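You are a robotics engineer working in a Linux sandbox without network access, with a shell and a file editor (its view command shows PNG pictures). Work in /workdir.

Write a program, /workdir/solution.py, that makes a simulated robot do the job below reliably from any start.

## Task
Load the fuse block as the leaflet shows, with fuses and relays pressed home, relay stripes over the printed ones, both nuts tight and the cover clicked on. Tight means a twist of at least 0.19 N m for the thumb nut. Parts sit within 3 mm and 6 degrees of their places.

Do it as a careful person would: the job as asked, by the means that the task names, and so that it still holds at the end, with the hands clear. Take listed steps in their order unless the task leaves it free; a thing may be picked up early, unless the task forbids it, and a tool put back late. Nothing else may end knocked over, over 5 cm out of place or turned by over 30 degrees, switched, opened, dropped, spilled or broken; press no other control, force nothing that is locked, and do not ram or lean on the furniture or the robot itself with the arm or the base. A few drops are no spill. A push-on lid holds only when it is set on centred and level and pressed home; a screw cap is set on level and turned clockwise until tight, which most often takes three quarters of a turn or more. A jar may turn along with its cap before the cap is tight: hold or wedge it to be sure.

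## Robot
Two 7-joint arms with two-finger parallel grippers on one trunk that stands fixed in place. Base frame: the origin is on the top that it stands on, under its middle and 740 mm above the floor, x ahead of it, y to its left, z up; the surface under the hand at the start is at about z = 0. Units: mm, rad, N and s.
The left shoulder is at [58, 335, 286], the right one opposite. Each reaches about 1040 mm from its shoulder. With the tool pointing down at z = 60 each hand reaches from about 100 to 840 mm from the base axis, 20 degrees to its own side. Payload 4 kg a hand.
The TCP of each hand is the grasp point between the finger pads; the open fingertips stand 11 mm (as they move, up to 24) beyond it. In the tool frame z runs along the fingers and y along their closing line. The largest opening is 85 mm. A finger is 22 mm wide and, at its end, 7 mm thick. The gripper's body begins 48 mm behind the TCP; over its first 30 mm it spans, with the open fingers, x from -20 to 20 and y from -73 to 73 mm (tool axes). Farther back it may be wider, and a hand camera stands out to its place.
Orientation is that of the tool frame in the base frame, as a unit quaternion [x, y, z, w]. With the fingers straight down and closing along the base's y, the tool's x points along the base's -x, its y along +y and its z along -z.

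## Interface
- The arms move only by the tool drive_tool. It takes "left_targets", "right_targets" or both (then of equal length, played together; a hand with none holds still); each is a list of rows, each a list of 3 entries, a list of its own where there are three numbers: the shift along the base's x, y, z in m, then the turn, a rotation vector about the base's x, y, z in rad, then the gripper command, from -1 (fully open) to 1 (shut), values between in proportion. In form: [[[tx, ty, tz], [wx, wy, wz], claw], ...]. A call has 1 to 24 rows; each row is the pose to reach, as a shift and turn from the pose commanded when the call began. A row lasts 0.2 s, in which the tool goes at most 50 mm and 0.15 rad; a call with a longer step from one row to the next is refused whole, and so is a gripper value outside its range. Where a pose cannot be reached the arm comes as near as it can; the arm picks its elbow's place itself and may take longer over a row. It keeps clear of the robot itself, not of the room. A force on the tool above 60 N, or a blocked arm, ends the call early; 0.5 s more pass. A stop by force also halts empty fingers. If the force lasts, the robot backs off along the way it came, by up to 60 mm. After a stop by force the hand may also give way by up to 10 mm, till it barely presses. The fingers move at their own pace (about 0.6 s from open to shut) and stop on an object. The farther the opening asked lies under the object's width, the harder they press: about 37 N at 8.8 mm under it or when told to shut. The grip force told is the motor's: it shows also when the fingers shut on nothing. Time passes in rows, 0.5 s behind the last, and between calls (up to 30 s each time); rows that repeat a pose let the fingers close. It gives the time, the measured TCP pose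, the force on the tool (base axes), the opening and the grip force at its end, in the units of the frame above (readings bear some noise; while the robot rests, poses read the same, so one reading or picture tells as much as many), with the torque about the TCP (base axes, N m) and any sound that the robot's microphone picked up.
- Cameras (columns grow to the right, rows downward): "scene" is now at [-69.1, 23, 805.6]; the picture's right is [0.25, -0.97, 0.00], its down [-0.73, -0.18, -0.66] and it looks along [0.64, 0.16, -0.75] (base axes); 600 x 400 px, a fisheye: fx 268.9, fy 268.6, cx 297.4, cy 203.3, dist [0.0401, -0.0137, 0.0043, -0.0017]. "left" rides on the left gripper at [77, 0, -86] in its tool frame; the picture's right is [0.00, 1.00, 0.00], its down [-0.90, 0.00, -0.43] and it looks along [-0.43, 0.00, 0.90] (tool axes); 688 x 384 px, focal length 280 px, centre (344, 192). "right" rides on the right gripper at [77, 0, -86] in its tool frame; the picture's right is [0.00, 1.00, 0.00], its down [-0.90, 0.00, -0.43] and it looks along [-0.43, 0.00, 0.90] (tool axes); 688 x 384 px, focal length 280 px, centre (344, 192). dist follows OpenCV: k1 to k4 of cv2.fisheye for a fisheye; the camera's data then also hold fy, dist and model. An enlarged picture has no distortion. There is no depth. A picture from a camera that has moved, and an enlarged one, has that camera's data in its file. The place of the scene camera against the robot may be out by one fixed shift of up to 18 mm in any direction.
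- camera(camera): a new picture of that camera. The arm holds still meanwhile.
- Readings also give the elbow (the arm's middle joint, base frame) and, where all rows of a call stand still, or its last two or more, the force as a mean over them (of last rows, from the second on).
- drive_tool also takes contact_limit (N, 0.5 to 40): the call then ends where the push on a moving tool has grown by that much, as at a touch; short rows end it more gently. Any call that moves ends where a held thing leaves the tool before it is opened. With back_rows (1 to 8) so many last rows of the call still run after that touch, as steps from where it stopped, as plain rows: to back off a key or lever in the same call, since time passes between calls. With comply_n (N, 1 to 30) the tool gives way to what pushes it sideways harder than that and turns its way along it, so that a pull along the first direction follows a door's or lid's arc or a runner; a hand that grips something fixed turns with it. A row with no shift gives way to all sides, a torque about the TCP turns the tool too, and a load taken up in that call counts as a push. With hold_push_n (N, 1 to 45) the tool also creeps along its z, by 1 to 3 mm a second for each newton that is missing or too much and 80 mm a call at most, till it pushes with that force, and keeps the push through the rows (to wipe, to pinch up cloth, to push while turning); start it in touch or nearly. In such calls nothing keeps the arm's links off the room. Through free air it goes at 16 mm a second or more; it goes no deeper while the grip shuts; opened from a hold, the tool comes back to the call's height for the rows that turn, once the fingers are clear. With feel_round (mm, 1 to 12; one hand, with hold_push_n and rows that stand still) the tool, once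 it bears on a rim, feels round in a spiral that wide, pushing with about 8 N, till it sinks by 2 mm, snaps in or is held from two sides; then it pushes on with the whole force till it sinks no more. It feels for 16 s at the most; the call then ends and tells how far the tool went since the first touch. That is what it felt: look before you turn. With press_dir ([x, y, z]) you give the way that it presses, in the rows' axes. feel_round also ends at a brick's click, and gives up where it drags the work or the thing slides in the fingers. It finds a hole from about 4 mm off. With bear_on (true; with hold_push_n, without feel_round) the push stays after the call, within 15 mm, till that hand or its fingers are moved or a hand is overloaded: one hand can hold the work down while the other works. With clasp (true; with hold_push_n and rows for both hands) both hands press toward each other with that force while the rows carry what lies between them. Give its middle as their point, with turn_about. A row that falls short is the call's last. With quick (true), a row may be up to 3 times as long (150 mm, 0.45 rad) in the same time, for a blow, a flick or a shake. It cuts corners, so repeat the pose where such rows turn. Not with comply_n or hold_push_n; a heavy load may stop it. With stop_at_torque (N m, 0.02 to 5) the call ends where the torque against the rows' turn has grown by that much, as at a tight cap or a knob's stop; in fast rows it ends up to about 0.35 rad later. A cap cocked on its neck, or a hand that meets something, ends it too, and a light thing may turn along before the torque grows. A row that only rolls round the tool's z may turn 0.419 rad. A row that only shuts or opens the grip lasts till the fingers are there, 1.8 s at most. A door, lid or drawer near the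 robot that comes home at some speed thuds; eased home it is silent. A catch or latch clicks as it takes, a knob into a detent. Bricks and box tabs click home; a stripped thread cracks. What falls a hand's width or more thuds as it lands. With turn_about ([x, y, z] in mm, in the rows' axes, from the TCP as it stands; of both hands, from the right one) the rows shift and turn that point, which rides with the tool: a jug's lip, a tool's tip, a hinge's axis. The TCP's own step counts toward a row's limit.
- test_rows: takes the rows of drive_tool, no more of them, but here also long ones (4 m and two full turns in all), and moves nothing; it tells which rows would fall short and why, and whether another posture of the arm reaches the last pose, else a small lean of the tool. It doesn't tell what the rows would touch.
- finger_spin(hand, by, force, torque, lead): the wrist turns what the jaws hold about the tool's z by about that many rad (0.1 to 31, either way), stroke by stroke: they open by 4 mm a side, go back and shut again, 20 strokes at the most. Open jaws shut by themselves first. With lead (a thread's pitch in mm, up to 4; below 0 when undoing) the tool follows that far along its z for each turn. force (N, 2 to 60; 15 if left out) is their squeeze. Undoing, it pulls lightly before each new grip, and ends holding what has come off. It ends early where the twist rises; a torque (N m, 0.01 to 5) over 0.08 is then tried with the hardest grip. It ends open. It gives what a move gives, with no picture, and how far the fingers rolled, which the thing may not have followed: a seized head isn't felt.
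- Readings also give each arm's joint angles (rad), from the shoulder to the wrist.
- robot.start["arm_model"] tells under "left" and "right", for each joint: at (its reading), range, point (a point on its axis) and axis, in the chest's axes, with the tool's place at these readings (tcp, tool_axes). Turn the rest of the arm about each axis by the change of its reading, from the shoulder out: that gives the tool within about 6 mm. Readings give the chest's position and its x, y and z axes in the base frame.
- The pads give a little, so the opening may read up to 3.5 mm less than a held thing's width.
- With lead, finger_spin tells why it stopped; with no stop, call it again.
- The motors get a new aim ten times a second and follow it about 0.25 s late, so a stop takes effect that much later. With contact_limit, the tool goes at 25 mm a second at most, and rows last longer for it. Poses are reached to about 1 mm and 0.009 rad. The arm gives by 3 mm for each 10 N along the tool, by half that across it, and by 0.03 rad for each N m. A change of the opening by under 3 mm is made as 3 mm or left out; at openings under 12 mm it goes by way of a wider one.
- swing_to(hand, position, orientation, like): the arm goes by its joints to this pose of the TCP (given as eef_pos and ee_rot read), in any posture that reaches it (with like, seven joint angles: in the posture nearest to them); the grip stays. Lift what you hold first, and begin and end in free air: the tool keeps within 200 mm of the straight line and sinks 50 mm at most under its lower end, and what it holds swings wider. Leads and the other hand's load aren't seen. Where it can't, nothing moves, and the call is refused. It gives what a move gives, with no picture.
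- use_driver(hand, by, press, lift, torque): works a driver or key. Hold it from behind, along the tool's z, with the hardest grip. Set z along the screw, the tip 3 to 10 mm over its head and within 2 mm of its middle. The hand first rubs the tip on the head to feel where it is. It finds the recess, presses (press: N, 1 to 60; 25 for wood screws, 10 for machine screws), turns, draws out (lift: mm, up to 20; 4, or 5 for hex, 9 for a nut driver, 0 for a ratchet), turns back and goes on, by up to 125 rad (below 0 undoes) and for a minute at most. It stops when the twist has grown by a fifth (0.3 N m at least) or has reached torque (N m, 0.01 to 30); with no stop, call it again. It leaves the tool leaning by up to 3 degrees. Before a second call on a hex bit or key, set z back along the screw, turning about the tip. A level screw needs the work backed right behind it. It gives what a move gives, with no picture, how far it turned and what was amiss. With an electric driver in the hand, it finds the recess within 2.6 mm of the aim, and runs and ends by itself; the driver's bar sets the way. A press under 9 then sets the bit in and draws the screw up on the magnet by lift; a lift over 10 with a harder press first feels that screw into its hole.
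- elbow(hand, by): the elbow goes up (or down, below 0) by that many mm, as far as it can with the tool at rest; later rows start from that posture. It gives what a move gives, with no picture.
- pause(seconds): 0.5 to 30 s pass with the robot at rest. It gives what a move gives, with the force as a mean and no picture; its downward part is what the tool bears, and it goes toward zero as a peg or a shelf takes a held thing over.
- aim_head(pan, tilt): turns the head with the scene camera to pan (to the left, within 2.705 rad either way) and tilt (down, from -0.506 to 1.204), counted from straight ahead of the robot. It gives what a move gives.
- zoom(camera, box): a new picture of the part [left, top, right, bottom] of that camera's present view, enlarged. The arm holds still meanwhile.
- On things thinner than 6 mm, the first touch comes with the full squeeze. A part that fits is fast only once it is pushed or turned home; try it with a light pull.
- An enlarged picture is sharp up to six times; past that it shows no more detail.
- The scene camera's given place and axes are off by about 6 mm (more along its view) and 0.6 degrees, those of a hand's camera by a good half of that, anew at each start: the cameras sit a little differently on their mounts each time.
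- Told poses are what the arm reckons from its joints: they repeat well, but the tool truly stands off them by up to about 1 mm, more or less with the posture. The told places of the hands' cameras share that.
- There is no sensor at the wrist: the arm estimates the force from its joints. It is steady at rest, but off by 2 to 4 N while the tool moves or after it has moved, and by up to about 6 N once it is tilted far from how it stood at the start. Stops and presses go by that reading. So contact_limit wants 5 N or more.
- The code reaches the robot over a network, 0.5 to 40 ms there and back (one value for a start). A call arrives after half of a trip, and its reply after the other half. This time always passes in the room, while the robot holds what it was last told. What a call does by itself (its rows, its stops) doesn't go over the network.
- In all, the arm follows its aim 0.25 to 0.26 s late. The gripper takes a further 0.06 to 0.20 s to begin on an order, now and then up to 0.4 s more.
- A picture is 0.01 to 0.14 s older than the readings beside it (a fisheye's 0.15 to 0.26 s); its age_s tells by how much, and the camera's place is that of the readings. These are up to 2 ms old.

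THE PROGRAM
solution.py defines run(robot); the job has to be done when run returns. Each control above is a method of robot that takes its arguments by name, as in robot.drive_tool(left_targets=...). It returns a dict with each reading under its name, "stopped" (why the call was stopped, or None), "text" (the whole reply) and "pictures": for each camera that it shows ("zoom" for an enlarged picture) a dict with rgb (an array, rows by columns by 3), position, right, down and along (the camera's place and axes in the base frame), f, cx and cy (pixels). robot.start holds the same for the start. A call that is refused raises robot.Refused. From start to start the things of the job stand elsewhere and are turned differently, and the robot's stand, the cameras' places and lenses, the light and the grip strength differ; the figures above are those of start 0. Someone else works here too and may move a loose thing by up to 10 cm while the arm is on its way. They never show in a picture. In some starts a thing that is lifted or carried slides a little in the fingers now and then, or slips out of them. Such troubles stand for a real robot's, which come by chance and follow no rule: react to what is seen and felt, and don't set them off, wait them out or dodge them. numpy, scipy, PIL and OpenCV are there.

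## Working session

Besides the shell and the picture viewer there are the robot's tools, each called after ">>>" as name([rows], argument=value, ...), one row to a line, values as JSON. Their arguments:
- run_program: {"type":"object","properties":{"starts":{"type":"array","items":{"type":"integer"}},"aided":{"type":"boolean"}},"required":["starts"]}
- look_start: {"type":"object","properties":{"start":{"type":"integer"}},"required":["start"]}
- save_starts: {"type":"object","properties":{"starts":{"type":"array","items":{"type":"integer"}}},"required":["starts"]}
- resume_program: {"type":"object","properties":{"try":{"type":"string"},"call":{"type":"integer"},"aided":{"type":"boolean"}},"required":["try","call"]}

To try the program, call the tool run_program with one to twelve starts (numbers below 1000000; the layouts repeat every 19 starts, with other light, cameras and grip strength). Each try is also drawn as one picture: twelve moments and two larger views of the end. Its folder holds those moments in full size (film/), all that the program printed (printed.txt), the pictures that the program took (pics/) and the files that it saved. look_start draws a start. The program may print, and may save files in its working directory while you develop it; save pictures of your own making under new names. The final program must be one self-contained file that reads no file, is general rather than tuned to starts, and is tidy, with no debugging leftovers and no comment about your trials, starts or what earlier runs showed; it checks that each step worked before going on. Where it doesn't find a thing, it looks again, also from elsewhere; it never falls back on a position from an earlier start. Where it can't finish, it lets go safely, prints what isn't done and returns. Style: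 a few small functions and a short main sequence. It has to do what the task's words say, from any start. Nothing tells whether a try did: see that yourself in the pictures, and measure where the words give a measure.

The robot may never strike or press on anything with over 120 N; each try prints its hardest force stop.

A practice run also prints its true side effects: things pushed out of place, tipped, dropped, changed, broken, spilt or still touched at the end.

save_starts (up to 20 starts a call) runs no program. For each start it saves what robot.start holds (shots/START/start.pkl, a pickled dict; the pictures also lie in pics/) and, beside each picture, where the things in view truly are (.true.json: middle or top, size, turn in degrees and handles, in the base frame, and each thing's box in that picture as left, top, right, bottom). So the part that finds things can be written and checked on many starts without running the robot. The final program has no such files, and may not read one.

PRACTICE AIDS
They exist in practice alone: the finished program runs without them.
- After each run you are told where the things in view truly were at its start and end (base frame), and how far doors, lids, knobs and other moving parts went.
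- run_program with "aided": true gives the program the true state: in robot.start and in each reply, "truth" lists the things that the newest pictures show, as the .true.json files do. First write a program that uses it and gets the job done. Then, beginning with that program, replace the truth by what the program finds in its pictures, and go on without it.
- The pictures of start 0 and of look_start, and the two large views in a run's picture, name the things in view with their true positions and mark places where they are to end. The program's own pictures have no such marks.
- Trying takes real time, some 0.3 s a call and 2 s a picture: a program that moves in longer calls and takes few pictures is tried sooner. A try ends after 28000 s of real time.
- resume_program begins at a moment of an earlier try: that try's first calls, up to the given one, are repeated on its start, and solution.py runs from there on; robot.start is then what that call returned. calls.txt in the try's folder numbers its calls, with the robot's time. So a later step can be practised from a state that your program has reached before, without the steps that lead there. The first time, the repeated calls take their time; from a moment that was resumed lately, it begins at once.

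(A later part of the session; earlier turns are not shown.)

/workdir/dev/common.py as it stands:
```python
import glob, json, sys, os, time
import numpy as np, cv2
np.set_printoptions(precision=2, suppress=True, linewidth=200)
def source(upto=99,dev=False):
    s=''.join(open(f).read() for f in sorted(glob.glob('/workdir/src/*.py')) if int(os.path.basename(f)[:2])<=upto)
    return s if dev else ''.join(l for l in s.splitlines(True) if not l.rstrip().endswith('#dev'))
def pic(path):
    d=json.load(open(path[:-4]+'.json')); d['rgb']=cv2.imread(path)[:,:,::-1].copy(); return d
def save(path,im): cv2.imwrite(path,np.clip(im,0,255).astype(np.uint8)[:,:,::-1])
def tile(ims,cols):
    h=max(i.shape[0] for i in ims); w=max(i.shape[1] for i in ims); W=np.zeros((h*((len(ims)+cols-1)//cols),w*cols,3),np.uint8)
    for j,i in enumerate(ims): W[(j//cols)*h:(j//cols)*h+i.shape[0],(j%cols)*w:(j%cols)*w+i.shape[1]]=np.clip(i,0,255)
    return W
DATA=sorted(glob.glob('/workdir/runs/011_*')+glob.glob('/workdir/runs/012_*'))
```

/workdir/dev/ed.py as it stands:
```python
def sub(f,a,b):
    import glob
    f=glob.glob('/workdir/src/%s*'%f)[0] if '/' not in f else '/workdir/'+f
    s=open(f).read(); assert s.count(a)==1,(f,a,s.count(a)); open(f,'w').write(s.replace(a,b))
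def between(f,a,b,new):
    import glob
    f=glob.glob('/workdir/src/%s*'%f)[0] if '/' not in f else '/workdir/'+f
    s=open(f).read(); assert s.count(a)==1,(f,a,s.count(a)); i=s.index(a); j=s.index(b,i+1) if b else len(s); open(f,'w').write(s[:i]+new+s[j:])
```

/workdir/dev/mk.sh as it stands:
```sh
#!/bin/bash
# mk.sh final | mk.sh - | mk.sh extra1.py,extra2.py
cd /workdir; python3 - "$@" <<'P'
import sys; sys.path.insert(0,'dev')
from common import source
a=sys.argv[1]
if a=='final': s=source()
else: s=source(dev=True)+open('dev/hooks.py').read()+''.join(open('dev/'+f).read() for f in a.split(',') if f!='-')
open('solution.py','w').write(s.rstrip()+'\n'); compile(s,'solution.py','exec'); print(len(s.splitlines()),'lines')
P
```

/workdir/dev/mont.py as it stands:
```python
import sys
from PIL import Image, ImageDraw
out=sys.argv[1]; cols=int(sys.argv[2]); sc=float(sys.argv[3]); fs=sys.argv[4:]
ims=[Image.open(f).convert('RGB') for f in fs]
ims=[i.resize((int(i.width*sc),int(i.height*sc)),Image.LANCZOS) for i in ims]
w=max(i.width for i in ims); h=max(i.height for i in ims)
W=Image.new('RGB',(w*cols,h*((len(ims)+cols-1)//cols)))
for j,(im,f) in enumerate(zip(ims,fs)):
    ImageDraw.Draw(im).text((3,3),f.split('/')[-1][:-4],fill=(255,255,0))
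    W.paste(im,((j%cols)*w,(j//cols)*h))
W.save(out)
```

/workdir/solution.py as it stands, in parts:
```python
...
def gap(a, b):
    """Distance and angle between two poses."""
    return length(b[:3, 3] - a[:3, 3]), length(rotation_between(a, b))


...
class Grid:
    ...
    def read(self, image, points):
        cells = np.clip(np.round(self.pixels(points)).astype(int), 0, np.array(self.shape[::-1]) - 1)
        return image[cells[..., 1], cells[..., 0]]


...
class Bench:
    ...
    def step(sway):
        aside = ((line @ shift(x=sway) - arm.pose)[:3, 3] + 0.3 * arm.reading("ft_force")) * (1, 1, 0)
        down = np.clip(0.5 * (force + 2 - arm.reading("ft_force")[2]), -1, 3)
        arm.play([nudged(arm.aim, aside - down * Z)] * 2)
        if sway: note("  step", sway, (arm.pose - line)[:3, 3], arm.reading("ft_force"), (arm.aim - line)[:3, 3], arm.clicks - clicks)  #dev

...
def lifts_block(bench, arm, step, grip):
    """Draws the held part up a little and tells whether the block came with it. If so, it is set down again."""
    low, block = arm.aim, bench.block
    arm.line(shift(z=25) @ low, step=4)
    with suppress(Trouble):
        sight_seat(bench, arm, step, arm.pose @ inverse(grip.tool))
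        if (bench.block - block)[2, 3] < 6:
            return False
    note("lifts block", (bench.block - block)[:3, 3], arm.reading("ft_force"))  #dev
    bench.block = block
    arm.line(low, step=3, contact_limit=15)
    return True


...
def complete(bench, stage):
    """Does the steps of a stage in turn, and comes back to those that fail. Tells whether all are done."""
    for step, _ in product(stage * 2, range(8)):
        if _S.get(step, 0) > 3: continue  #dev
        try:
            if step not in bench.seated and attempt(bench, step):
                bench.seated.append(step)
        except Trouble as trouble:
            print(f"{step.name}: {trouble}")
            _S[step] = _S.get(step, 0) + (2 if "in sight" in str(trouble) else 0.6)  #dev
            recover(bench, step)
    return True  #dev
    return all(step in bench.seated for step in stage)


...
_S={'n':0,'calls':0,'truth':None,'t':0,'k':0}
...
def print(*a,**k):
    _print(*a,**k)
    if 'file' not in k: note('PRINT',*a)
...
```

```bash
cd /workdir && for f in runs/04[6-8]_*/log.txt runs/05[03]_*/log.txt; do grep -A2 '] felt' $f | grep -v '^--' | cut -c1-90 | paste - - - | sed "s|^|$(basename $(dirname $f)) |"; done | grep -v 048_start67 | head -30; cat runs/05[03]_*/log.txt | grep '] block' | awk '{print $5}' | sort -n | awk '{a[NR]=$1} END{print NR,a[1],a[2],a[3],a[5],a[int(NR/100)],a[int(NR/20)],a[int(NR/2)]}'
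```

```text
047_start48 [1790|2976] felt [-0.14  4.53  2.26] [0.8 0.3 2.5]	[1790|2976] pressed 1 [-2.88  0.26  0.68] [0.8 0.3 2.5]	[1793|2978] block d298 q 0.7 [ 0.5  0.4  0.1 -0.  -0.  -0. ]
047_start49 [983|1683] felt [ 0.5  -0.47  4.36] [1.2 1.1 0.5]	[987|1687]   call left drive_tool heard: snap	[988|1688] pressed 1 [-2.35 -0.38 -1.74] [0.8 0.4 0.5]
048_start62 [1767|3053] felt [ 0.97 -1.17 -2.31] [-0.2  2.5  2.6]	[1770|3056]   call right drive_tool heard: snap	[1771|3056] pressed 1 [ 1.17 -0.97 -3.61] [0.  1.7 1.1]
048_start68 [688|1183] felt [0.76 1.13 3.98] [-1.  -2.2  1.5]	[691|1186]   call left drive_tool heard: snap	[692|1187] pressed 1 [ 0.56  0.73 -0.02] [-0.8 -1.4  1.5]
048_start68 [1709|2951] felt [0.76 4.96 5.57] [-2.2 -3.1  8.4]	[1711|2953] block d200 q 0.68 [-3.   0.3  0.1  0.3 -0.1 -1.4]	[1711|2953] in hand d201 q 0.76 at [314.5 -31.9  68. ] up [0. 0. 1.] [-0.6  0.1 -1.6  0.3 
048_start68 [1726|2986] felt [0.12 2.74 6.04] [2.3 2.6 6.1]	[1728|2988] block d204 q 0.7 [-10.2  -0.5  -0.    0.1  -0.   -1.6]	[1728|2988] in hand d205 q 0.78 at [312.4 -32.6  66.9] up [0. 0. 1.] [ 2.   0.  -1.   0.2 
048_start68 [1742|3019] felt [0.15 0.7  5.96] [1.3 3.5 7.2]	[1744|3021] block d208 q 0.73 [ 0.6 -1.1 -0.1  0.2 -0.1  2.2]	[1744|3021] in hand d209 q 0.51 at [314.2 -23.2  72.4] up [0. 0. 1.] [-1.6 -0.6  4.7 -0.4 
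048_start73 [1665|2816] felt [-3.78  7.3   3.02] [-1.3  1.2  1.1]	[1668|2819]   call left drive_tool heard: snap	[1669|2820] pressed 1 [-4.18  7.7   1.92] [0.  0.7 0.9]
050_start76 [522|881] felt [ 0.49 -1.81  4.41] [ 0.7 -0.1  2.5]	[528|886]   step 1.5 [-0.5  0.1 -1. ] [-1.6  2.4 26.6] [ -1.09   0.66 -11.9 ] 0	[529|887]   step -1.5 [-0.6  0.2 -1. ] [-1.8  1.  26.3] [ -1.09   2.78 -11.6 ] 0
050_start77 [819|1369] felt [ 0.59 -1.22  5.75] [ 4.5 -3.4  3.6]	[820|1370]   call left drive_tool heard: snap	[821|1371] pressed 1 [ 0.49 -1.52  5.05] [ 3.  -1.2  4.5]
050_start79 [403|750] felt [-1.45  0.45  8.84] [1.7 1.2 5.4]	[405|751] block d056 q 0.92 [ 3.5  2.   0.5  0.1 -0.   0.5]	[405|751] in hand d057 q 0.58 at [277.3 -21.2  76.6] up [0. 0. 1.] [ 1.9  0.6 -0.1 -0.1 -0
050_start79 [420|784] felt [-0.97 -0.34  9.16] [ 4.9 -3.8  5.5]	[422|785] block d060 q 0.92 [ 5.8  3.7  0.2  0.1 -0.   1.3]	[422|785] in hand d061 q 0.63 at [274.3 -14.6  76.4] up [0. 0. 1.] [ 1.8  0.1 -0.  -0.2 -2
050_start79 [438|807] felt [-0.62  3.3   4.16] [ 2.1 -1.6 -0.4]	[443|812]   call left drive_tool heard: snap	[444|812] pressed 1 [-0.42  0.7  -2.34] [ 1.6 -2.7  0.6]
050_start79 [789|1393] felt [0.24 0.85 3.5 ] [ 4.  -2.3  3.6]	[792|1396]   call right drive_tool heard: snap	[793|1397] pressed 1 [ 0.24  0.75 -0.3 ] [ 1.6 -0.5  4.6]
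050_start81 [746|1284] felt [-1.84  0.63  3.  ] [-0.7 -0.4  2. ]	[749|1287]   call right drive_tool heard: snap	[750|1288] pressed 1 [-1.54  0.63 -0.9 ] [-0.6 -0.7  2.5]
053_start86 [1019|1893] felt [-0.51 -0.68  4.04] [-0.4  1.   0. ]	[1023|1897]   call right drive_tool heard: snap	[1024|1897] pressed 1 [-0.61 -0.58 -0.36] [-0.3  1.4  0.1]
053_start91 [637|1132] felt [-5.52  9.12  6.21] [-1.  -6.8  8.5]	[643|1137]   step 1.5 [ 0.2 -2.5 -4.3] [ 0.2 -9.  28.6] [ -2.45   1.48 -11.4 ] 0	[644|1138]   step -1.5 [ 0.2 -2.8 -4.5] [ 1.1 -6.6 26.2] [ -2.6   -0.22 -11.1 ] 0
053_start92 [672|1197] felt [-1.09 -0.51  4.29] [-0.5  0.1  0.5]	[680|1213] find 0.74	[680|1213] survey d078 [339.8  -1.    0.   -0.   -0.  -93.4] cpu 65.03
053_start93 [815|1405] felt [0.91 0.2  3.57] [-1.8 -0.2  0.6]	[818|1408]   call left drive_tool heard: snap	[819|1409] pressed 1 [ 0.51  0.4  -0.53] [-2.2  1.3 -0.6]
053_start94 [942|1665] felt [-0.1   0.17  6.51] [-0.6 -7.7 10.6]	[950|1675] find 0.78	[950|1675] survey d098 [291.5 -50.5   0.   -0.   -0.  -91.7] cpu 99.75
053_start96 [1635|2810] felt [-0.35  0.36 -0.01] [-0.8 -0.1 -2.3]	[1638|2812] block d158 q 0.79 [ 0.5 -0.4 -0.7 -0.  -0.3  0. ]	[1638|2812] seated d159 q 0.65 at [ 291.3 -157.2   37.1] up [0. 0. 1.] [-0.  -0.   1.3 -0.
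1268 0.19 0.45 0.5 0.67 0.69 0.73 0.83
```

```bash
cd /workdir && cat > /tmp/e5.py <<'E'
from ed import *
sub('80','''        if (bench.block - block)[2, 3] < 6:''','''        if gap(bench.block @ step.seat, block @ step.seat)[0] < 6:''')
sub('90','''        if _S.get(step, 0) > 3: continue  #dev
''','')
sub('90','''            _S[step] = _S.get(step, 0) + (2 if "in sight" in str(trouble) else 0.6)  #dev
''','')
sub('90','''    return True  #dev
''','')
E
PYTHONPATH=dev python3 /tmp/e5.py && dev/mk.sh final && python3 - <<'E'
import ast,re
s=open('/workdir/solution.py').read(); t=ast.parse(s)
names=[n.name for n in ast.walk(t) if isinstance(n,(ast.FunctionDef,ast.ClassDef))]
for n in t.body:
    if isinstance(n,ast.Assign):
        for x in ast.walk(n.targets[0]):
            if isinstance(x,ast.Name): names.append(x.id)
    if isinstance(n,(ast.Import,ast.ImportFrom)): names+=[a.asname or a.name for a in n.names]
print('unused',[n for n in names if len(re.findall(r'\b'+n+r'\b',s))<2])
for f in ast.walk(t):
    if isinstance(f,ast.FunctionDef):
        st={x.id for x in ast.walk(f) if isinstance(x,ast.Name) and isinstance(x.ctx,ast.Store)}|{a.arg for a in f.args.args}
        ld={x.id for x in ast.walk(f) if isinstance(x,ast.Name) and isinstance(x.ctx,ast.Load)}
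        u=st-ld-{'_','self'}
        if u: print(f.name,u)
print([i+1 for i,l in enumerate(s.splitlines()) if len(l)>120], 'note' , re.findall(r'\bnote\w*\(',s))
print(sorted([(f.end_lineno-f.lineno+1,f.name) for f in ast.walk(t) if isinstance(f,ast.FunctionDef)])[-8:])
E
fs=""; for s in 86 87 88 89 90 91 92 93 94 95 96 97; do d=$(grep -B1 'PLAN cover' runs/053_start$s/log.txt | grep -o 'examine d[0-9]*' | head -1 | cut -d' ' -f2); fs="$fs $(ls runs/053_start$s/${d}_*.jpg)"; done; python3 dev/mont.py pics/m.png 3 0.75 $fs
```

```text
1868 lines
unused []
[] note []
[(24, 'likeness'), (24, 'tighten'), (25, 'finish'), (25, 'insert'), (27, 'drags'), (28, 'edge_points'), (29, 'fit'), (29, 'hand_over')]ls: cannot access 'runs/053_start90/_*.jpg': No such file or directory
```

View /workdir/pics/m.png

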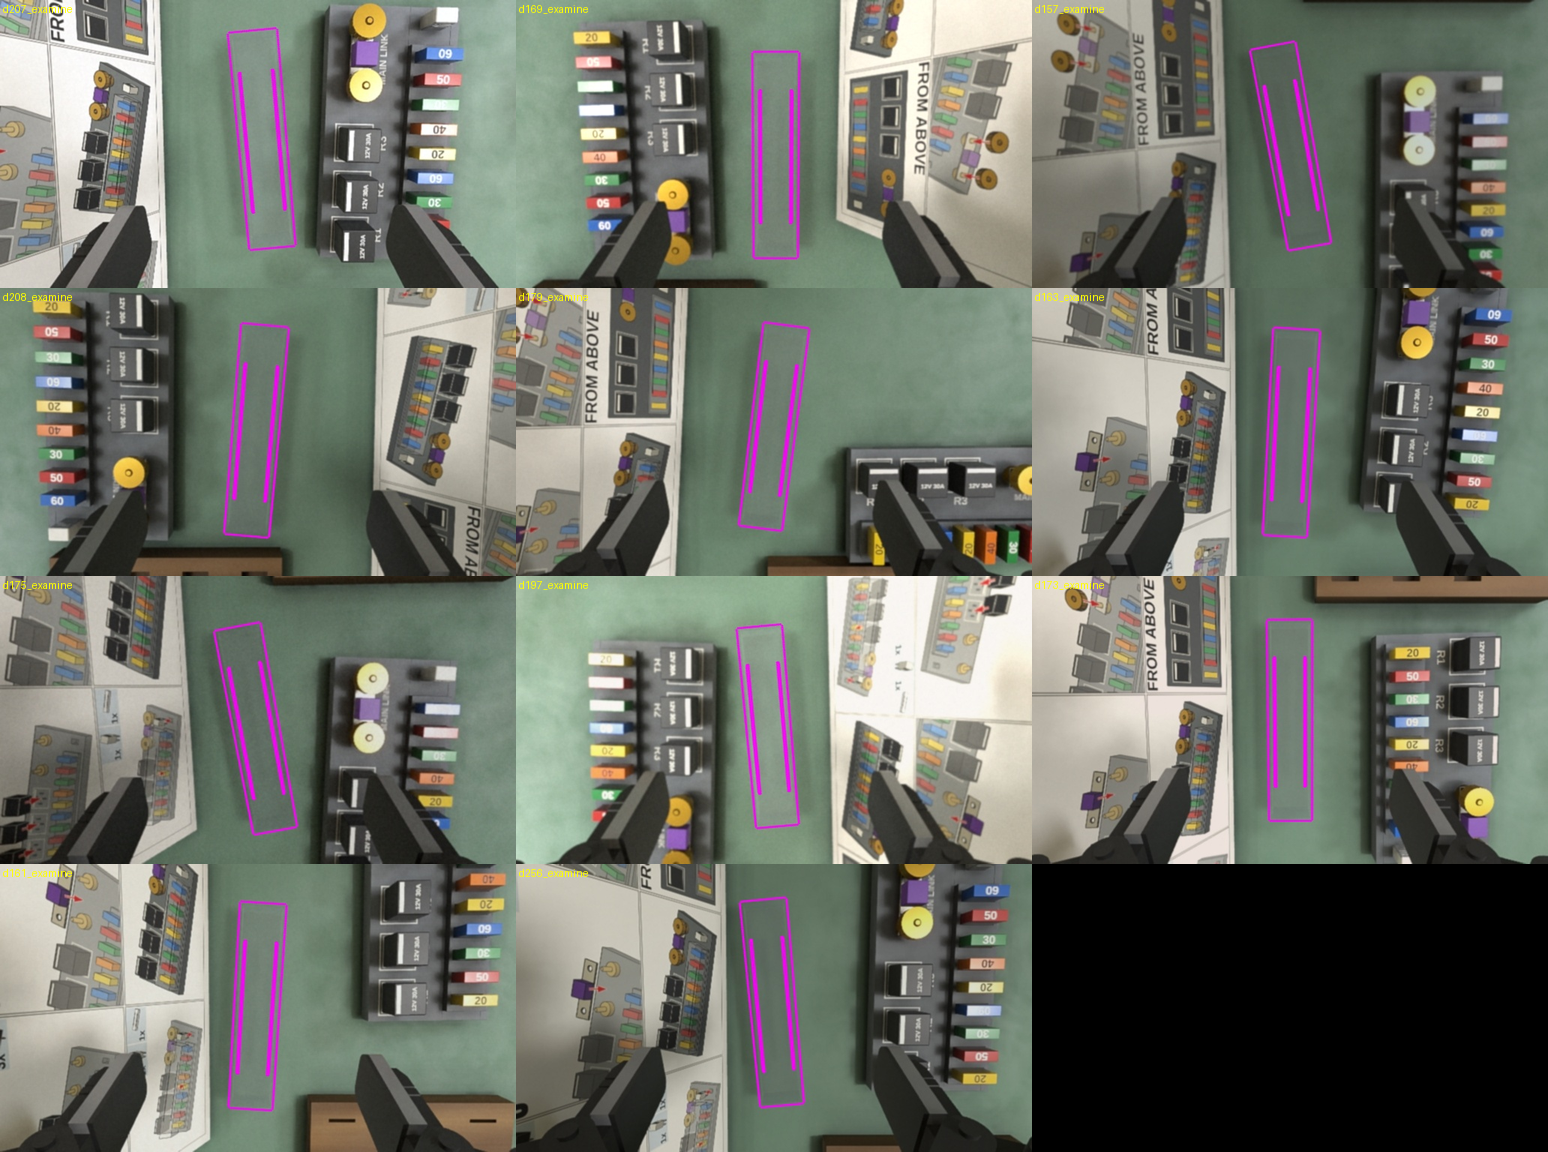

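```bash
cd /workdir && cp solution.py /tmp/final_055.py && cp -r src /tmp/src_055 && dev/mk.sh -
```

```text
1942 lines
```

>>> run_program(starts=[98,99,100,101,102,103,104,105,106,107,108,109])

```text
start 98: the program ran to its end; ended at 3256 s after 1860 calls; force stops 0; side effects: none; picture: runs/055_start98/film.png
truly, at the start (base frame, mm): fuse block middle [250.0, -9.0, 23.0], turned 88.0 degrees; main fuse link middle [270.0, -248.0, 8.0], turned 69.0 degrees; yellow fuse middle [207.0, 237.0, 5.0], turned -105.0 degrees; red fuse middle [147.0, 115.0, 5.0], turned -101.0 degrees; green fuse middle [429.0, 335.0, 5.0], turned -9.0 degrees; blue fuse middle [365.0, -6.0, 5.0], turned 11.0 degrees; yellow fuse middle [300.0, 145.0, 5.0], turned 159.0 degrees; orange fuse middle [491.0, 122.0, 5.0], turned 9.0 degrees; green fuse middle [383.0, 104.0, 5.0], turned -84.0 degrees; red fuse middle [308.0, 366.0, 5.0], turned 92.0 degrees; blue fuse middle [488.0, 190.0, 5.0], turned -155.0 degrees; relay middle [383.0, -346.0, 14.0], turned -96.0 degrees; relay middle [268.0, -344.0, 14.0], turned -85.0 degrees; relay middle [461.0, -211.0, 14.0], turned 159.0 degrees; thumb nut middle [140.0, -224.0, 7.0], turned 99.0 degrees; thumb nut middle [380.0, -240.0, 7.0], turned 31.0 degrees
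truly, at the end (base frame, mm): fuse block middle [249.0, -6.0, 23.0], turned 88.0 degrees; main fuse link middle [221.0, 62.0, 35.0], turned -92.0 degrees; yellow fuse middle [280.0, -19.0, 27.0], turned -92.0 degrees; red fuse middle [282.0, 41.0, 27.0], turned 88.0 degrees; green fuse middle [281.0, 21.0, 27.0], turned 88.0 degrees; blue fuse middle [282.0, 61.0, 27.0], turned -92.0 degrees; yellow fuse middle [278.0, -99.0, 27.0], turned -92.0 degrees; orange fuse middle [281.0, 1.0, 27.0], turned 88.0 degrees; green fuse middle [279.0, -59.0, 27.0], turned -92.0 degrees; red fuse middle [278.0, -79.0, 27.0], turned -92.0 degrees; blue fuse middle [279.0, -39.0, 27.0], turned -92.0 degrees; relay middle [217.0, -95.0, 27.0], turned 89.0 degrees; relay middle [218.0, -53.0, 28.0], turned 89.0 degrees; relay middle [219.0, -11.0, 28.0], turned 88.0 degrees; thumb nut middle [222.0, 87.0, 37.0], turned 50.0 degrees; thumb nut middle [220.0, 37.0, 37.0], turned -82.0 degrees
green fuse 7: stopped in row 6 (left hand): the held thing left the tool; the commanded pose is now the measured one
relay 3: stopped (right hand): the held thing left the tool; the commanded pose is now the measured one
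nut 2: stopped in row 6 (left hand): the held thing left the tool; the commanded pose is now the measured one
nut 2: stopped in row 4 (left hand): the held thing left the tool; the commanded pose is now the measured one
The fuse block is loaded.

start 99: the program ran to its end; ended at 3032 s after 1707 calls; force stops 0; side effects: none; picture: runs/055_start99/film.png
truly, at the start (base frame, mm): fuse block middle [306.0, -58.0, 23.0], turned -88.0 degrees; main fuse link middle [292.0, -354.0, 8.0], turned -54.0 degrees; fuse puller middle [142.0, -139.0, 19.0], turned -48.0 degrees; yellow fuse middle [136.0, 271.0, 5.0], turned 78.0 degrees; red fuse middle [235.0, 237.0, 5.0], turned 47.0 degrees; green fuse middle [139.0, 108.0, 5.0], turned -146.0 degrees; blue fuse middle [58.0, 118.0, 5.0], turned -43.0 degrees; yellow fuse middle [488.0, 264.0, 5.0], turned 87.0 degrees; orange fuse middle [320.0, 265.0, 5.0], turned 63.0 degrees; green fuse middle [201.0, -42.0, 5.0], turned 140.0 degrees; red fuse middle [110.0, -50.0, 5.0], turned 51.0 degrees; blue fuse middle [383.0, 293.0, 5.0], turned 54.0 degrees; relay middle [362.0, -410.0, 14.0], turned -56.0 degrees; relay middle [450.0, -419.0, 14.0], turned 10.0 degrees; relay middle [209.0, -360.0, 14.0], turned -135.0 degrees; thumb nut middle [204.0, -95.0, 7.0], turned 4.0 degrees
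truly, at the end (base frame, mm): fuse block middle [305.0, -62.0, 23.0], turned -90.0 degrees; main fuse link middle [335.0, -129.0, 35.0], turned -92.0 degrees; fuse puller middle [274.0, -160.0, 25.0], turned 90.0 degrees; yellow fuse middle [274.0, -49.0, 27.0], turned 90.0 degrees; red fuse middle [275.0, 11.0, 27.0], turned 90.0 degrees; green fuse middle [274.0, -9.0, 27.0], turned 90.0 degrees; blue fuse middle [274.0, -129.0, 27.0], turned 90.0 degrees; yellow fuse middle [275.0, 31.0, 27.0], turned -90.0 degrees; orange fuse middle [274.0, -69.0, 27.0], turned -90.0 degrees; green fuse middle [274.0, -89.0, 27.0], turned 90.0 degrees; red fuse middle [274.0, -109.0, 27.0], turned -90.0 degrees; blue fuse middle [274.0, -29.0, 27.0], turned -90.0 degrees; relay middle [335.0, -56.0, 28.0], turned -90.0 degrees; relay middle [335.0, 28.0, 27.0], turned -90.0 degrees; relay middle [335.0, -14.0, 28.0], turned -90.0 degrees; thumb nut middle [335.0, -154.0, 37.0], turned -138.0 degrees
The fuse block is loaded.

start 100: the program ran to its end; ended at 3027 s after 1727 calls; force stops 0; side effects: none; picture: runs/055_start100/film.png
truly, at the start (base frame, mm): fuse block middle [337.0, -53.0, 23.0], turned 90.0 degrees; main fuse link middle [579.0, -315.0, 8.0], turned -27.0 degrees; fuse puller middle [228.0, -353.0, 19.0], turned 0.0 degrees; yellow fuse middle [246.0, 308.0, 5.0], turned 29.0 degrees; red fuse middle [168.0, -9.0, 5.0], turned 62.0 degrees; green fuse middle [230.0, -124.0, 5.0], turned 84.0 degrees; blue fuse middle [314.0, 263.0, 5.0], turned 173.0 degrees; yellow fuse middle [104.0, -84.0, 5.0], turned -42.0 degrees; orange fuse middle [432.0, 251.0, 5.0], turned -105.0 degrees; green fuse middle [439.0, 47.0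, 5.0], turned 92.0 degrees; red fuse middle [473.0, 54.0, 5.0], turned 165.0 degrees; blue fuse middle [108.0, 76.0, 5.0], turned -125.0 degrees; relay middle [432.0, -320.0, 14.0], turned -32.0 degrees; relay middle [173.0, -230.0, 14.0], turned 76.0 degrees; relay middle [432.0, -213.0, 14.0], turned -177.0 degrees; thumb nut middle [293.0, -345.0, 7.0], turned -1.0 degrees
truly, at the end (base frame, mm): fuse block middle [335.0, -47.0, 23.0], turned 92.0 degrees; main fuse link middle [303.0, 19.0, 35.0], turned 92.0 degrees; fuse puller middle [363.0, 52.0, 25.0], turned -89.0 degrees; yellow fuse middle [369.0, -138.0, 27.0], turned 92.0 degrees; red fuse middle [368.0, -118.0, 27.0], turned 92.0 degrees; green fuse middle [368.0, -98.0, 27.0], turned 92.0 degrees; blue fuse middle [364.0, 22.0, 27.0], turned 92.0 degrees; yellow fuse middle [367.0, -58.0, 27.0], turned -88.0 degrees; orange fuse middle [366.0, -38.0, 27.0], turned -88.0 degrees; green fuse middle [366.0, -18.0, 27.0], turned -88.0 degrees; red fuse middle [365.0, 2.0, 27.0], turned -88.0 degrees; blue fuse middle [367.0, -78.0, 27.0], turned 92.0 degrees; relay middle [307.0, -96.0, 28.0], turned 92.0 degrees; relay middle [308.0, -138.0, 27.0], turned 92.0 degrees; relay middle [305.0, -54.0, 28.0], turned 92.0 degrees; thumb nut middle [304.0, -6.0, 37.0], turned 38.0 degrees
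yellow fuse 5: the part is no longer there
The fuse block is loaded.

start 101: the program ran to its end; ended at 2872 s after 1631 calls; force stops 0; side effects: none; picture: runs/055_start101/film.png
truly, at the start (base frame, mm): fuse block middle [339.0, 10.0, 23.0], turned -94.0 degrees; main fuse link middle [392.0, -259.0, 8.0], turned 5.0 degrees; fuse puller middle [465.0, -334.0, 19.0], turned -19.0 degrees; yellow fuse middle [138.0, 8.0, 5.0], turned 84.0 degrees; red fuse middle [360.0, 330.0, 5.0], turned 77.0 degrees; green fuse middle [190.0, 25.0, 5.0], turned -171.0 degrees; blue fuse middle [251.0, 318.0, 5.0], turned 172.0 degrees; yellow fuse middle [489.0, 309.0, 5.0], turned 45.0 degrees; orange fuse middle [123.0, 134.0, 5.0], turned -30.0 degrees; green fuse middle [285.0, 159.0, 5.0], turned -37.0 degrees; red fuse middle [474.0, 212.0, 5.0], turned -11.0 degrees; blue fuse middle [206.0, 133.0, 5.0], turned 60.0 degrees; relay middle [226.0, -247.0, 14.0], turned -152.0 degrees; relay middle [160.0, -216.0, 14.0], turned -48.0 degrees; relay middle [265.0, -313.0, 14.0], turned 88.0 degrees; thumb nut middle [487.0, -214.0, 7.0], turned 116.0 degrees
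truly, at the end (base frame, mm): fuse block middle [334.0, 6.0, 23.0], turned -98.0 degrees; main fuse link middle [354.0, -64.0, 35.0], turned 82.0 degrees; fuse puller middle [290.0, -86.0, 25.0], turned -98.0 degrees; yellow fuse middle [305.0, 22.0, 27.0], turned -98.0 degrees; red fuse middle [297.0, -37.0, 27.0], turned -98.0 degrees; green fuse middle [311.0, 62.0, 27.0], turned -98.0 degrees; blue fuse middle [294.0, -57.0, 27.0], turned 82.0 degrees; yellow fuse middle [316.0, 102.0, 27.0], turned -98.0 degrees; orange fuse middle [302.0, 3.0, 27.0], turned 82.0 degrees; green fuse middle [300.0, -17.0, 27.0], turned -98.0 degrees; red fuse middle [314.0, 82.0, 27.0], turned -98.0 degrees; blue fuse middle [308.0, 42.0, 27.0], turned 82.0 degrees; relay middle [370.0, 50.0, 28.0], turned -98.0 degrees; relay middle [364.0, 8.0, 28.0], turned -97.0 degrees; relay middle [376.0, 91.0, 27.0], turned -96.0 degrees; thumb nut middle [358.0, -40.0, 37.0], turned 165.0 degrees
nut 1: stopped in row 3 (right hand): the held thing left the tool; the commanded pose is now the measured one
The fuse block is loaded.

start 102: the program ran to its end; ended at 5172 s after 2515 calls; force stops 0; side effects: fuse block is still touched; picture: runs/055_start102/film.png
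truly, at the start (base frame, mm): fuse block middle [333.0, -46.0, 23.0], turned -91.0 degrees; main fuse link middle [444.0, -365.0, 8.0], turned 98.0 degrees; fuse puller middle [483.0, -215.0, 19.0], turned -6.0 degrees; yellow fuse middle [119.0, 218.0, 5.0], turned 106.0 degrees; red fuse middle [157.0, 20.0, 5.0], turned 49.0 degrees; green fuse middle [163.0, 78.0, 5.0], turned -138.0 degrees; blue fuse middle [188.0, 290.0, 5.0], turned -57.0 degrees; yellow fuse middle [372.0, 340.0, 5.0], turned 83.0 degrees; orange fuse middle [223.0, -28.0, 5.0], turned 9.0 degrees; green fuse middle [442.0, 80.0, 5.0], turned 88.0 degrees; red fuse middle [236.0, 86.0, 5.0], turned 133.0 degrees; blue fuse middle [396.0, 270.0, 5.0], turned 85.0 degrees; relay middle [348.0, -374.0, 14.0], turned 175.0 degrees; relay middle [244.0, -361.0, 14.0], turned 21.0 degrees; relay middle [293.0, -333.0, 14.0], turned -161.0 degrees; thumb nut middle [171.0, -125.0, 7.0], turned -160.0 degrees
truly, at the end (base frame, mm): fuse block middle [150.0, 43.0, 44.0], turned -164.0 degrees; main fuse link middle [444.0, -365.0, 8.0], turned 98.0 degrees; fuse puller middle [483.0, -215.0, 19.0], turned -6.0 degrees; yellow fuse middle [154.0, 76.0, 46.0], turned 16.0 degrees; red fuse middle [97.0, 60.0, 58.0], turned 16.0 degrees; green fuse middle [116.0, 65.0, 54.0], turned -164.0 degrees; blue fuse middle [173.0, 81.0, 41.0], turned 16.0 degrees; yellow fuse middle [229.0, 97.0, 30.0], turned -164.0 degrees; orange fuse middle [135.0, 70.0, 50.0], turned 16.0 degrees; green fuse middle [191.0, 87.0, 37.0], turned -164.0 degrees; red fuse middle [210.0, 92.0, 33.0], turned -164.0 degrees; blue fuse middle [78.0, 55.0, 62.0], turned -164.0 degrees; relay middle [80.0, 131.0, 19.0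], turned 0.0 degrees; relay middle [321.0, -20.0, 19.0], turned 0.0 degrees; relay middle [244.0, 38.0, 31.0], turned -163.0 degrees; thumb nut middle [171.0, -125.0, 7.0], turned -160.0 degrees
green fuse 3: stopped in row 1 (left hand): the held thing left the tool; the commanded pose is now the measured one
relay 1: the block is no longer there
relay 1: stopped (right hand): the held thing left the tool; the commanded pose is now the measured one
relay 1: stopped (right hand): the held thing left the tool; the commanded pose is now the measured one
relay 1: the block is no longer there
relay 1: the block is no longer there
relay 1: the block is no longer there
relay 1: the block is no longer there
relay 2: the block is no longer there
relay 2: the block is no longer there
relay 2: the block is no longer there
relay 2: the block is no longer there
relay 2: the block is no longer there
relay 2: the block is no longer there
relay 2: the block is no longer there
relay 2: the block is no longer there
relay 3: the block is no longer there
relay 3: stopped in row 5 (left hand): the held thing left the tool; the commanded pose is now the measured one
relay 3: the block is no longer there
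relay 3: the block is no longer there
relay 3: the block is no longer there
relay 3: the block is no longer there
relay 3: the block is no longer there
relay 3: the block is no longer there
relay 1: the block is no longer there
relay 1: the block is no longer there
relay 1: the block is no longer there
relay 1: the block is no longer there
relay 1: the block is no longer there
relay 1: the block is no longer there
relay 2: the block is no longer there
relay 2: the block is no longer there
relay 2: the block is no longer there
relay 2: the block is no longer there
relay 2: the block is no longer there
relay 2: the block is no longer there
relay 2: the block is no longer there
relay 2: the block is no longer there
relay 3: the block is no longer there
relay 3: the block is no longer there
relay 3: the block is no longer there
relay 3: the block is no longer there
relay 3: the block is no longer there
relay 3: the block is no longer there
relay 3: the block is no longer there
relay 3: the block is no longer there
Not done: relay 2, relay 3, main link, nut 1, nut 2, fuse puller, cover

start 103: the program ran to its end; ended at 3147 s after 1755 calls; force stops 0; side effects: none; picture: runs/055_start103/film.png
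truly, at the start (base frame, mm): fuse block middle [277.0, 38.0, 23.0], turned -94.0 degrees; main fuse link middle [68.0, -171.0, 8.0], turned 74.0 degrees; fuse puller middle [295.0, -228.0, 19.0], turned 51.0 degrees; yellow fuse middle [411.0, 210.0, 5.0], turned -159.0 degrees; red fuse middle [109.0, 198.0, 5.0], turned -2.0 degrees; green fuse middle [157.0, 308.0, 5.0], turned 116.0 degrees; blue fuse middle [408.0, 145.0, 5.0], turned -125.0 degrees; yellow fuse middle [224.0, 352.0, 5.0], turned -81.0 degrees; orange fuse middle [36.0, 242.0, 5.0], turned 41.0 degrees; green fuse middle [284.0, 377.0, 5.0], turned -17.0 degrees; red fuse middle [136.0, 130.0, 5.0], turned -47.0 degrees; blue fuse middle [361.0, 349.0, 5.0], turned 3.0 degrees; relay middle [170.0, 28.0, 14.0], turned -161.0 degrees; relay middle [122.0, -41.0, 14.0], turned -95.0 degrees; relay middle [423.0, -154.0, 14.0], turned -153.0 degrees; thumb nut middle [347.0, -335.0, 7.0], turned 36.0 degrees
truly, at the end (base frame, mm): fuse block middle [274.0, 37.0, 23.0], turned -96.0 degrees; main fuse link middle [297.0, -33.0, 35.0], turned -96.0 degrees; fuse puller middle [233.0, -57.0, 25.0], turned 84.0 degrees; yellow fuse middle [245.0, 52.0, 27.0], turned -96.0 degrees; red fuse middle [251.0, 112.0, 27.0], turned 84.0 degrees; green fuse middle [241.0, 12.0, 27.0], turned -96.0 degrees; blue fuse middle [236.0, -28.0, 27.0], turned -96.0 degrees; yellow fuse middle [254.0, 131.0, 27.0], turned 84.0 degrees; orange fuse middle [243.0, 32.0, 27.0], turned 84.0 degrees; green fuse middle [249.0, 92.0, 27.0], turned -96.0 degrees; red fuse middle [238.0, -8.0, 27.0], turned 84.0 degrees; blue fuse middle [247.0, 72.0, 27.0], turned -96.0 degrees; relay middle [305.0, 39.0, 27.0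], turned -96.0 degrees; relay middle [314.0, 123.0, 27.0], turned -95.0 degrees; relay middle [309.0, 81.0, 27.0], turned -96.0 degrees; thumb nut middle [299.0, -8.0, 37.0], turned -18.0 degrees
orange fuse 6: the fingers missed the part
The fuse block is loaded.

start 104: the program ran to its end; ended at 3395 s after 1944 calls; force stops 0; side effects: none; picture: runs/055_start104/film.png
truly, at the start (base frame, mm): fuse block middle [378.0, -208.0, 23.0], turned 89.0 degrees; main fuse link middle [175.0, -374.0, 8.0], turned 136.0 degrees; yellow fuse middle [341.0, 164.0, 5.0], turned -95.0 degrees; red fuse middle [541.0, 147.0, 5.0], turned 17.0 degrees; green fuse middle [470.0, 131.0, 5.0], turned -29.0 degrees; blue fuse middle [192.0, 59.0, 5.0], turned -19.0 degrees; yellow fuse middle [492.0, -231.0, 5.0], turned -151.0 degrees; orange fuse middle [481.0, -68.0, 5.0], turned -57.0 degrees; green fuse middle [83.0, 98.0, 5.0], turned -104.0 degrees; red fuse middle [474.0, 24.0, 5.0], turned -91.0 degrees; blue fuse middle [374.0, -56.0, 5.0], turned -82.0 degrees; relay middle [445.0, -459.0, 14.0], turned -131.0 degrees; relay middle [244.0, -411.0, 14.0], turned 131.0 degrees; relay middle [375.0, -414.0, 14.0], turned 149.0 degrees; thumb nut middle [253.0, -472.0, 7.0], turned 74.0 degrees; fuse cover middle [165.0, -136.0, 15.0], turned -108.0 degrees
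truly, at the end (base frame, mm): fuse block middle [372.0, -216.0, 23.0], turned 91.0 degrees; main fuse link middle [341.0, -150.0, 35.0], turned 91.0 degrees; fuse puller middle [401.0, -118.0, 25.0], turned 91.0 degrees; yellow fuse middle [403.0, -228.0, 27.0], turned -89.0 degrees; red fuse middle [402.0, -168.0, 27.0], turned -89.0 degrees; green fuse middle [404.0, -268.0, 27.0], turned -89.0 degrees; blue fuse middle [402.0, -148.0, 28.0], turned -89.0 degrees; yellow fuse middle [404.0, -308.0, 27.0], turned 91.0 degrees; orange fuse middle [403.0, -208.0, 27.0], turned 91.0 degrees; green fuse middle [403.0, -188.0, 27.0], turned 91.0 degrees; red fuse middle [404.0, -288.0, 27.0], turned -89.0 degrees; blue fuse middle [403.0, -248.0, 27.0], turned 91.0 degrees; relay middle [343.0, -306.0, 27.0], turned 92.0 degrees; relay middle [342.0, -222.0, 28.0], turned 92.0 degrees; relay middle [342.0, -264.0, 28.0], turned 92.0 degrees; thumb nut middle [340.0, -125.0, 37.0], turned -81.0 degrees
main link: the part is stuck half way
The fuse block is loaded.

start 105: the program ran to its end; ended at 3343 s after 1870 calls; force stops 0; side effects: none; picture: runs/055_start105/film.png
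truly, at the start (base frame, mm): fuse block middle [330.0, 120.0, 23.0], turned -90.0 degrees; main fuse link middle [185.0, -166.0, 8.0], turned -82.0 degrees; fuse puller middle [250.0, 23.0, 19.0], turned 180.0 degrees; yellow fuse middle [202.0, 240.0, 5.0], turned 156.0 degrees; red fuse middle [239.0, 154.0, 5.0], turned 102.0 degrees; green fuse middle [192.0, 69.0, 5.0], turned -133.0 degrees; blue fuse middle [403.0, 261.0, 5.0], turned 60.0 degrees; yellow fuse middle [529.0, 402.0, 5.0], turned -35.0 degrees; orange fuse middle [473.0, 253.0, 5.0], turned 81.0 degrees; green fuse middle [488.0, 124.0, 5.0], turned 172.0 degrees; red fuse middle [402.0, 432.0, 5.0], turned -61.0 degrees; blue fuse middle [355.0, 260.0, 5.0], turned 100.0 degrees; relay middle [141.0, -14.0, 14.0], turned 104.0 degrees; relay middle [166.0, 130.0, 14.0], turned -46.0 degrees; relay middle [471.0, -55.0, 14.0], turned 119.0 degrees; thumb nut middle [202.0, -4.0, 7.0], turned -58.0 degrees
truly, at the end (base frame, mm): fuse block middle [328.0, 123.0, 23.0], turned -90.0 degrees; main fuse link middle [358.0, 56.0, 35.0], turned -90.0 degrees; fuse puller middle [298.0, 25.0, 25.0], turned -90.0 degrees; yellow fuse middle [297.0, 135.0, 27.0], turned 90.0 degrees; red fuse middle [298.0, 75.0, 27.0], turned 90.0 degrees; green fuse middle [298.0, 95.0, 27.0], turned -90.0 degrees; blue fuse middle [297.0, 155.0, 27.0], turned -90.0 degrees; yellow fuse middle [297.0, 215.0, 27.0], turned -90.0 degrees; orange fuse middle [297.0, 115.0, 27.0], turned -90.0 degrees; green fuse middle [297.0, 175.0, 27.0], turned -90.0 degrees; red fuse middle [297.0, 195.0, 27.0], turned -90.0 degrees; blue fuse middle [297.0, 55.0, 27.0], turned -90.0 degrees; relay middle [358.0, 213.0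, 27.0], turned -90.0 degrees; relay middle [358.0, 171.0, 28.0], turned -90.0 degrees; relay middle [358.0, 129.0, 28.0], turned -89.0 degrees; thumb nut middle [359.0, 31.0, 37.0], turned -94.0 degrees
yellow fuse 5: stopped (left hand): the held thing left the tool; the commanded pose is now the measured one
relay 1: the fingers missed the part
relay 1: stopped in row 6 (right hand): the held thing left the tool; the commanded pose is now the measured one
cover: stopped in row 4 (left hand): the held thing left the tool; the commanded pose is now the measured one
The fuse block is loaded.

start 106: the program ran to its end; ended at 2784 s after 1595 calls; force stops 0; side effects: none; picture: runs/055_start106/film.png
truly, at the start (base frame, mm): fuse block middle [346.0, -49.0, 23.0], turned -90.0 degrees; main fuse link middle [476.0, -248.0, 8.0], turned -87.0 degrees; fuse puller middle [413.0, -330.0, 19.0], turned -65.0 degrees; yellow fuse middle [250.0, 332.0, 5.0], turned -73.0 degrees; red fuse middle [307.0, 327.0, 5.0], turned -81.0 degrees; green fuse middle [200.0, -65.0, 5.0], turned -33.0 degrees; blue fuse middle [147.0, 0.0, 5.0], turned -150.0 degrees; yellow fuse middle [480.0, 150.0, 5.0], turned 41.0 degrees; orange fuse middle [493.0, 84.0, 5.0], turned -179.0 degrees; green fuse middle [123.0, 169.0, 5.0], turned -157.0 degrees; red fuse middle [185.0, 132.0, 5.0], turned -25.0 degrees; blue fuse middle [418.0, 346.0, 5.0], turned -96.0 degrees; relay middle [146.0, -81.0, 14.0], turned 91.0 degrees; relay middle [349.0, -386.0, 14.0], turned -74.0 degrees; relay middle [239.0, -151.0, 14.0], turned 112.0 degrees; thumb nut middle [114.0, -168.0, 7.0], turned -37.0 degrees
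truly, at the end (base frame, mm): fuse block middle [345.0, -47.0, 23.0], turned -92.0 degrees; main fuse link middle [373.0, -114.0, 35.0], turned -92.0 degrees; fuse puller middle [312.0, -144.0, 25.0], turned -93.0 degrees; yellow fuse middle [315.0, -34.0, 27.0], turned 88.0 degrees; red fuse middle [313.0, -94.0, 27.0], turned 88.0 degrees; green fuse middle [316.0, 6.0, 27.0], turned 88.0 degrees; blue fuse middle [315.0, -14.0, 27.0], turned 88.0 degrees; yellow fuse middle [317.0, 46.0, 27.0], turned -92.0 degrees; orange fuse middle [314.0, -54.0, 27.0], turned -92.0 degrees; green fuse middle [314.0, -74.0, 27.0], turned 88.0 degrees; red fuse middle [317.0, 26.0, 27.0], turned 88.0 degrees; blue fuse middle [313.0, -114.0, 27.0], turned -92.0 degrees; relay middle [378.0, 42.0, 27.0], turned -91.0 degrees; relay middle [377.0, 0.0, 28.0], turned -92.0 degrees; relay middle [375.0, -42.0, 28.0], turned -92.0 degrees; thumb nut middle [374.0, -90.0, 37.0], turned 136.0 degrees
yellow fuse 1: the part is no longer there
The fuse block is loaded.

start 107: the program ran to its end; ended at 2777 s after 1600 calls; force stops 0; side effects: none; picture: runs/055_start107/film.png
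truly, at the start (base frame, mm): fuse block middle [320.0, 45.0, 23.0], turned -86.0 degrees; main fuse link middle [506.0, -255.0, 8.0], turned -17.0 degrees; yellow fuse middle [472.0, 194.0, 5.0], turned -64.0 degrees; red fuse middle [79.0, 133.0, 5.0], turned 69.0 degrees; green fuse middle [343.0, 302.0, 26.0], turned -90.0 degrees; blue fuse middle [481.0, 261.0, 5.0], turned 8.0 degrees; yellow fuse middle [173.0, 205.0, 5.0], turned -46.0 degrees; orange fuse middle [195.0, 69.0, 5.0], turned 101.0 degrees; green fuse middle [419.0, 136.0, 5.0], turned 14.0 degrees; red fuse middle [398.0, 349.0, 5.0], turned 27.0 degrees; blue fuse middle [329.0, 392.0, 5.0], turned -143.0 degrees; relay middle [169.0, -127.0, 14.0], turned 165.0 degrees; relay middle [227.0, -230.0, 14.0], turned 105.0 degrees; relay middle [318.0, -265.0, 14.0], turned -68.0 degrees; thumb nut middle [126.0, -206.0, 7.0], turned -134.0 degrees; thumb nut middle [220.0, -31.0, 7.0], turned 81.0 degrees
truly, at the end (base frame, mm): fuse block middle [321.0, 41.0, 23.0], turned -86.0 degrees; main fuse link middle [355.0, -23.0, 35.0], turned -87.0 degrees; fuse puller middle [297.0, -58.0, 25.0], turned 94.0 degrees; yellow fuse middle [284.0, 131.0, 27.0], turned -86.0 degrees; red fuse middle [293.0, -9.0, 28.0], turned 94.0 degrees; green fuse middle [292.0, 11.0, 27.0], turned -86.0 degrees; blue fuse middle [295.0, -29.0, 27.0], turned -86.0 degrees; yellow fuse middle [289.0, 51.0, 27.0], turned 94.0 degrees; orange fuse middle [291.0, 31.0, 27.0], turned -86.0 degrees; green fuse middle [287.0, 91.0, 27.0], turned -86.0 degrees; red fuse middle [285.0, 111.0, 27.0], turned -86.0 degrees; blue fuse middle [288.0, 71.0, 27.0], turned 94.0 degrees; relay middle [350.0, 49.0, 28.0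], turned -86.0 degrees; relay middle [345.0, 133.0, 27.0], turned -86.0 degrees; relay middle [348.0, 91.0, 27.0], turned -86.0 degrees; thumb nut middle [357.0, -48.0, 37.0], turned 73.0 degrees
blue fuse 4: stopped (left hand): the held thing left the tool; the commanded pose is now the measured one
relay 3: stopped (left hand): the held thing left the tool; the commanded pose is now the measured one
relay 3: stopped in row 6 (right hand): the held thing left the tool; the commanded pose is now the measured one
The fuse block is loaded.

start 108: the program ran to its end; ended at 3223 s after 1837 calls; force stops 0; side effects: none; picture: runs/055_start108/film.png
truly, at the start (base frame, mm): fuse block middle [291.0, -4.0, 23.0], turned -88.0 degrees; main fuse link middle [169.0, -335.0, 8.0], turned -7.0 degrees; fuse puller middle [334.0, -244.0, 19.0], turned -162.0 degrees; yellow fuse middle [494.0, 82.0, 5.0], turned -79.0 degrees; red fuse middle [217.0, 390.0, 5.0], turned -19.0 degrees; green fuse middle [160.0, 23.0, 5.0], turned 153.0 degrees; blue fuse middle [271.0, 319.0, 5.0], turned 68.0 degrees; yellow fuse middle [354.0, 313.0, 5.0], turned 171.0 degrees; orange fuse middle [152.0, 342.0, 5.0], turned 136.0 degrees; green fuse middle [50.0, 118.0, 5.0], turned -121.0 degrees; red fuse middle [178.0, 184.0, 5.0], turned 143.0 degrees; blue fuse middle [487.0, 243.0, 5.0], turned -109.0 degrees; relay middle [160.0, -166.0, 14.0], turned 179.0 degrees; relay middle [487.0, -216.0, 14.0], turned -28.0 degrees; relay middle [200.0, -173.0, 14.0], turned 141.0 degrees; thumb nut middle [268.0, -257.0, 7.0], turned -155.0 degrees
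truly, at the end (base frame, mm): fuse block middle [285.0, -10.0, 23.0], turned -91.0 degrees; main fuse link middle [314.0, -76.0, 35.0], turned 89.0 degrees; yellow fuse middle [255.0, 83.0, 27.0], turned -91.0 degrees; red fuse middle [254.0, -57.0, 27.0], turned 89.0 degrees; green fuse middle [255.0, 43.0, 27.0], turned -91.0 degrees; blue fuse middle [254.0, 23.0, 27.0], turned 89.0 degrees; yellow fuse middle [254.0, 3.0, 28.0], turned -91.0 degrees; orange fuse middle [254.0, -17.0, 27.0], turned 89.0 degrees; green fuse middle [254.0, -37.0, 27.0], turned 89.0 degrees; red fuse middle [255.0, 63.0, 27.0], turned -91.0 degrees; blue fuse middle [253.0, -77.0, 27.0], turned -91.0 degrees; relay middle [316.0, 80.0, 27.0], turned -90.0 degrees; relay middle [315.0, -4.0, 29.0], turned -91.0 degrees; relay middle [316.0, 38.0, 28.0], turned -91.0 degrees; thumb nut middle [315.0, -52.0, 37.0], turned -95.0 degrees; thumb nut middle [314.0, -102.0, 37.0], turned -167.0 degrees
red fuse 2: the part is no longer there
yellow fuse 5: the fingers came down on something
yellow fuse 5: stopped in row 3 (left hand): the held thing left the tool; the commanded pose is now the measured one
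The fuse block is loaded.

start 109: the program ran to its end; ended at 2861 s after 1643 calls; force stops 0; side effects: none; picture: runs/055_start109/film.png
truly, at the start (base frame, mm): fuse block middle [338.0, 3.0, 23.0], turned -91.0 degrees; main fuse link middle [506.0, -257.0, 8.0], turned 135.0 degrees; yellow fuse middle [468.0, 143.0, 5.0], turned 63.0 degrees; red fuse middle [73.0, 178.0, 5.0], turned -41.0 degrees; green fuse middle [455.0, 206.0, 5.0], turned -176.0 degrees; blue fuse middle [292.0, 161.0, 5.0], turned -17.0 degrees; yellow fuse middle [365.0, 404.0, 5.0], turned 125.0 degrees; orange fuse middle [178.0, 93.0, 5.0], turned -103.0 degrees; green fuse middle [486.0, 285.0, 5.0], turned -32.0 degrees; red fuse middle [402.0, 155.0, 5.0], turned 92.0 degrees; blue fuse middle [502.0, 210.0, 5.0], turned 8.0 degrees; relay middle [172.0, -158.0, 14.0], turned 142.0 degrees; relay middle [225.0, 1.0, 14.0], turned 173.0 degrees; relay middle [379.0, -227.0, 16.0], turned 25.0 degrees; thumb nut middle [244.0, -235.0, 7.0], turned 121.0 degrees; thumb nut middle [368.0, -251.0, 7.0], turned 152.0 degrees
truly, at the end (base frame, mm): fuse block middle [333.0, 4.0, 23.0], turned -95.0 degrees; main fuse link middle [358.0, -65.0, 35.0], turned -96.0 degrees; yellow fuse middle [310.0, 98.0, 27.0], turned -95.0 degrees; red fuse middle [299.0, -41.0, 27.0], turned 85.0 degrees; green fuse middle [300.0, -21.0, 27.0], turned -95.0 degrees; blue fuse middle [297.0, -61.0, 27.0], turned -95.0 degrees; yellow fuse middle [303.0, 19.0, 27.0], turned -95.0 degrees; orange fuse middle [302.0, -1.0, 27.0], turned -95.0 degrees; green fuse middle [307.0, 58.0, 27.0], turned -95.0 degrees; red fuse middle [308.0, 78.0, 27.0], turned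 -95.0 degrees; blue fuse middle [305.0, 39.0, 27.0], turned -95.0 degrees; relay middle [370.0, 91.0, 27.0], turned -94.0 degrees; relay middle [367.0, 50.0, 28.0], turned -95.0 degrees; relay middle [364.0, 8.0, 29.0], turned -95.0 degrees; thumb nut middle [356.0, -90.0, 37.0], turned 161.0 degrees; thumb nut middle [360.0, -40.0, 37.0], turned 24.0 degrees
The fuse block is loaded.
```

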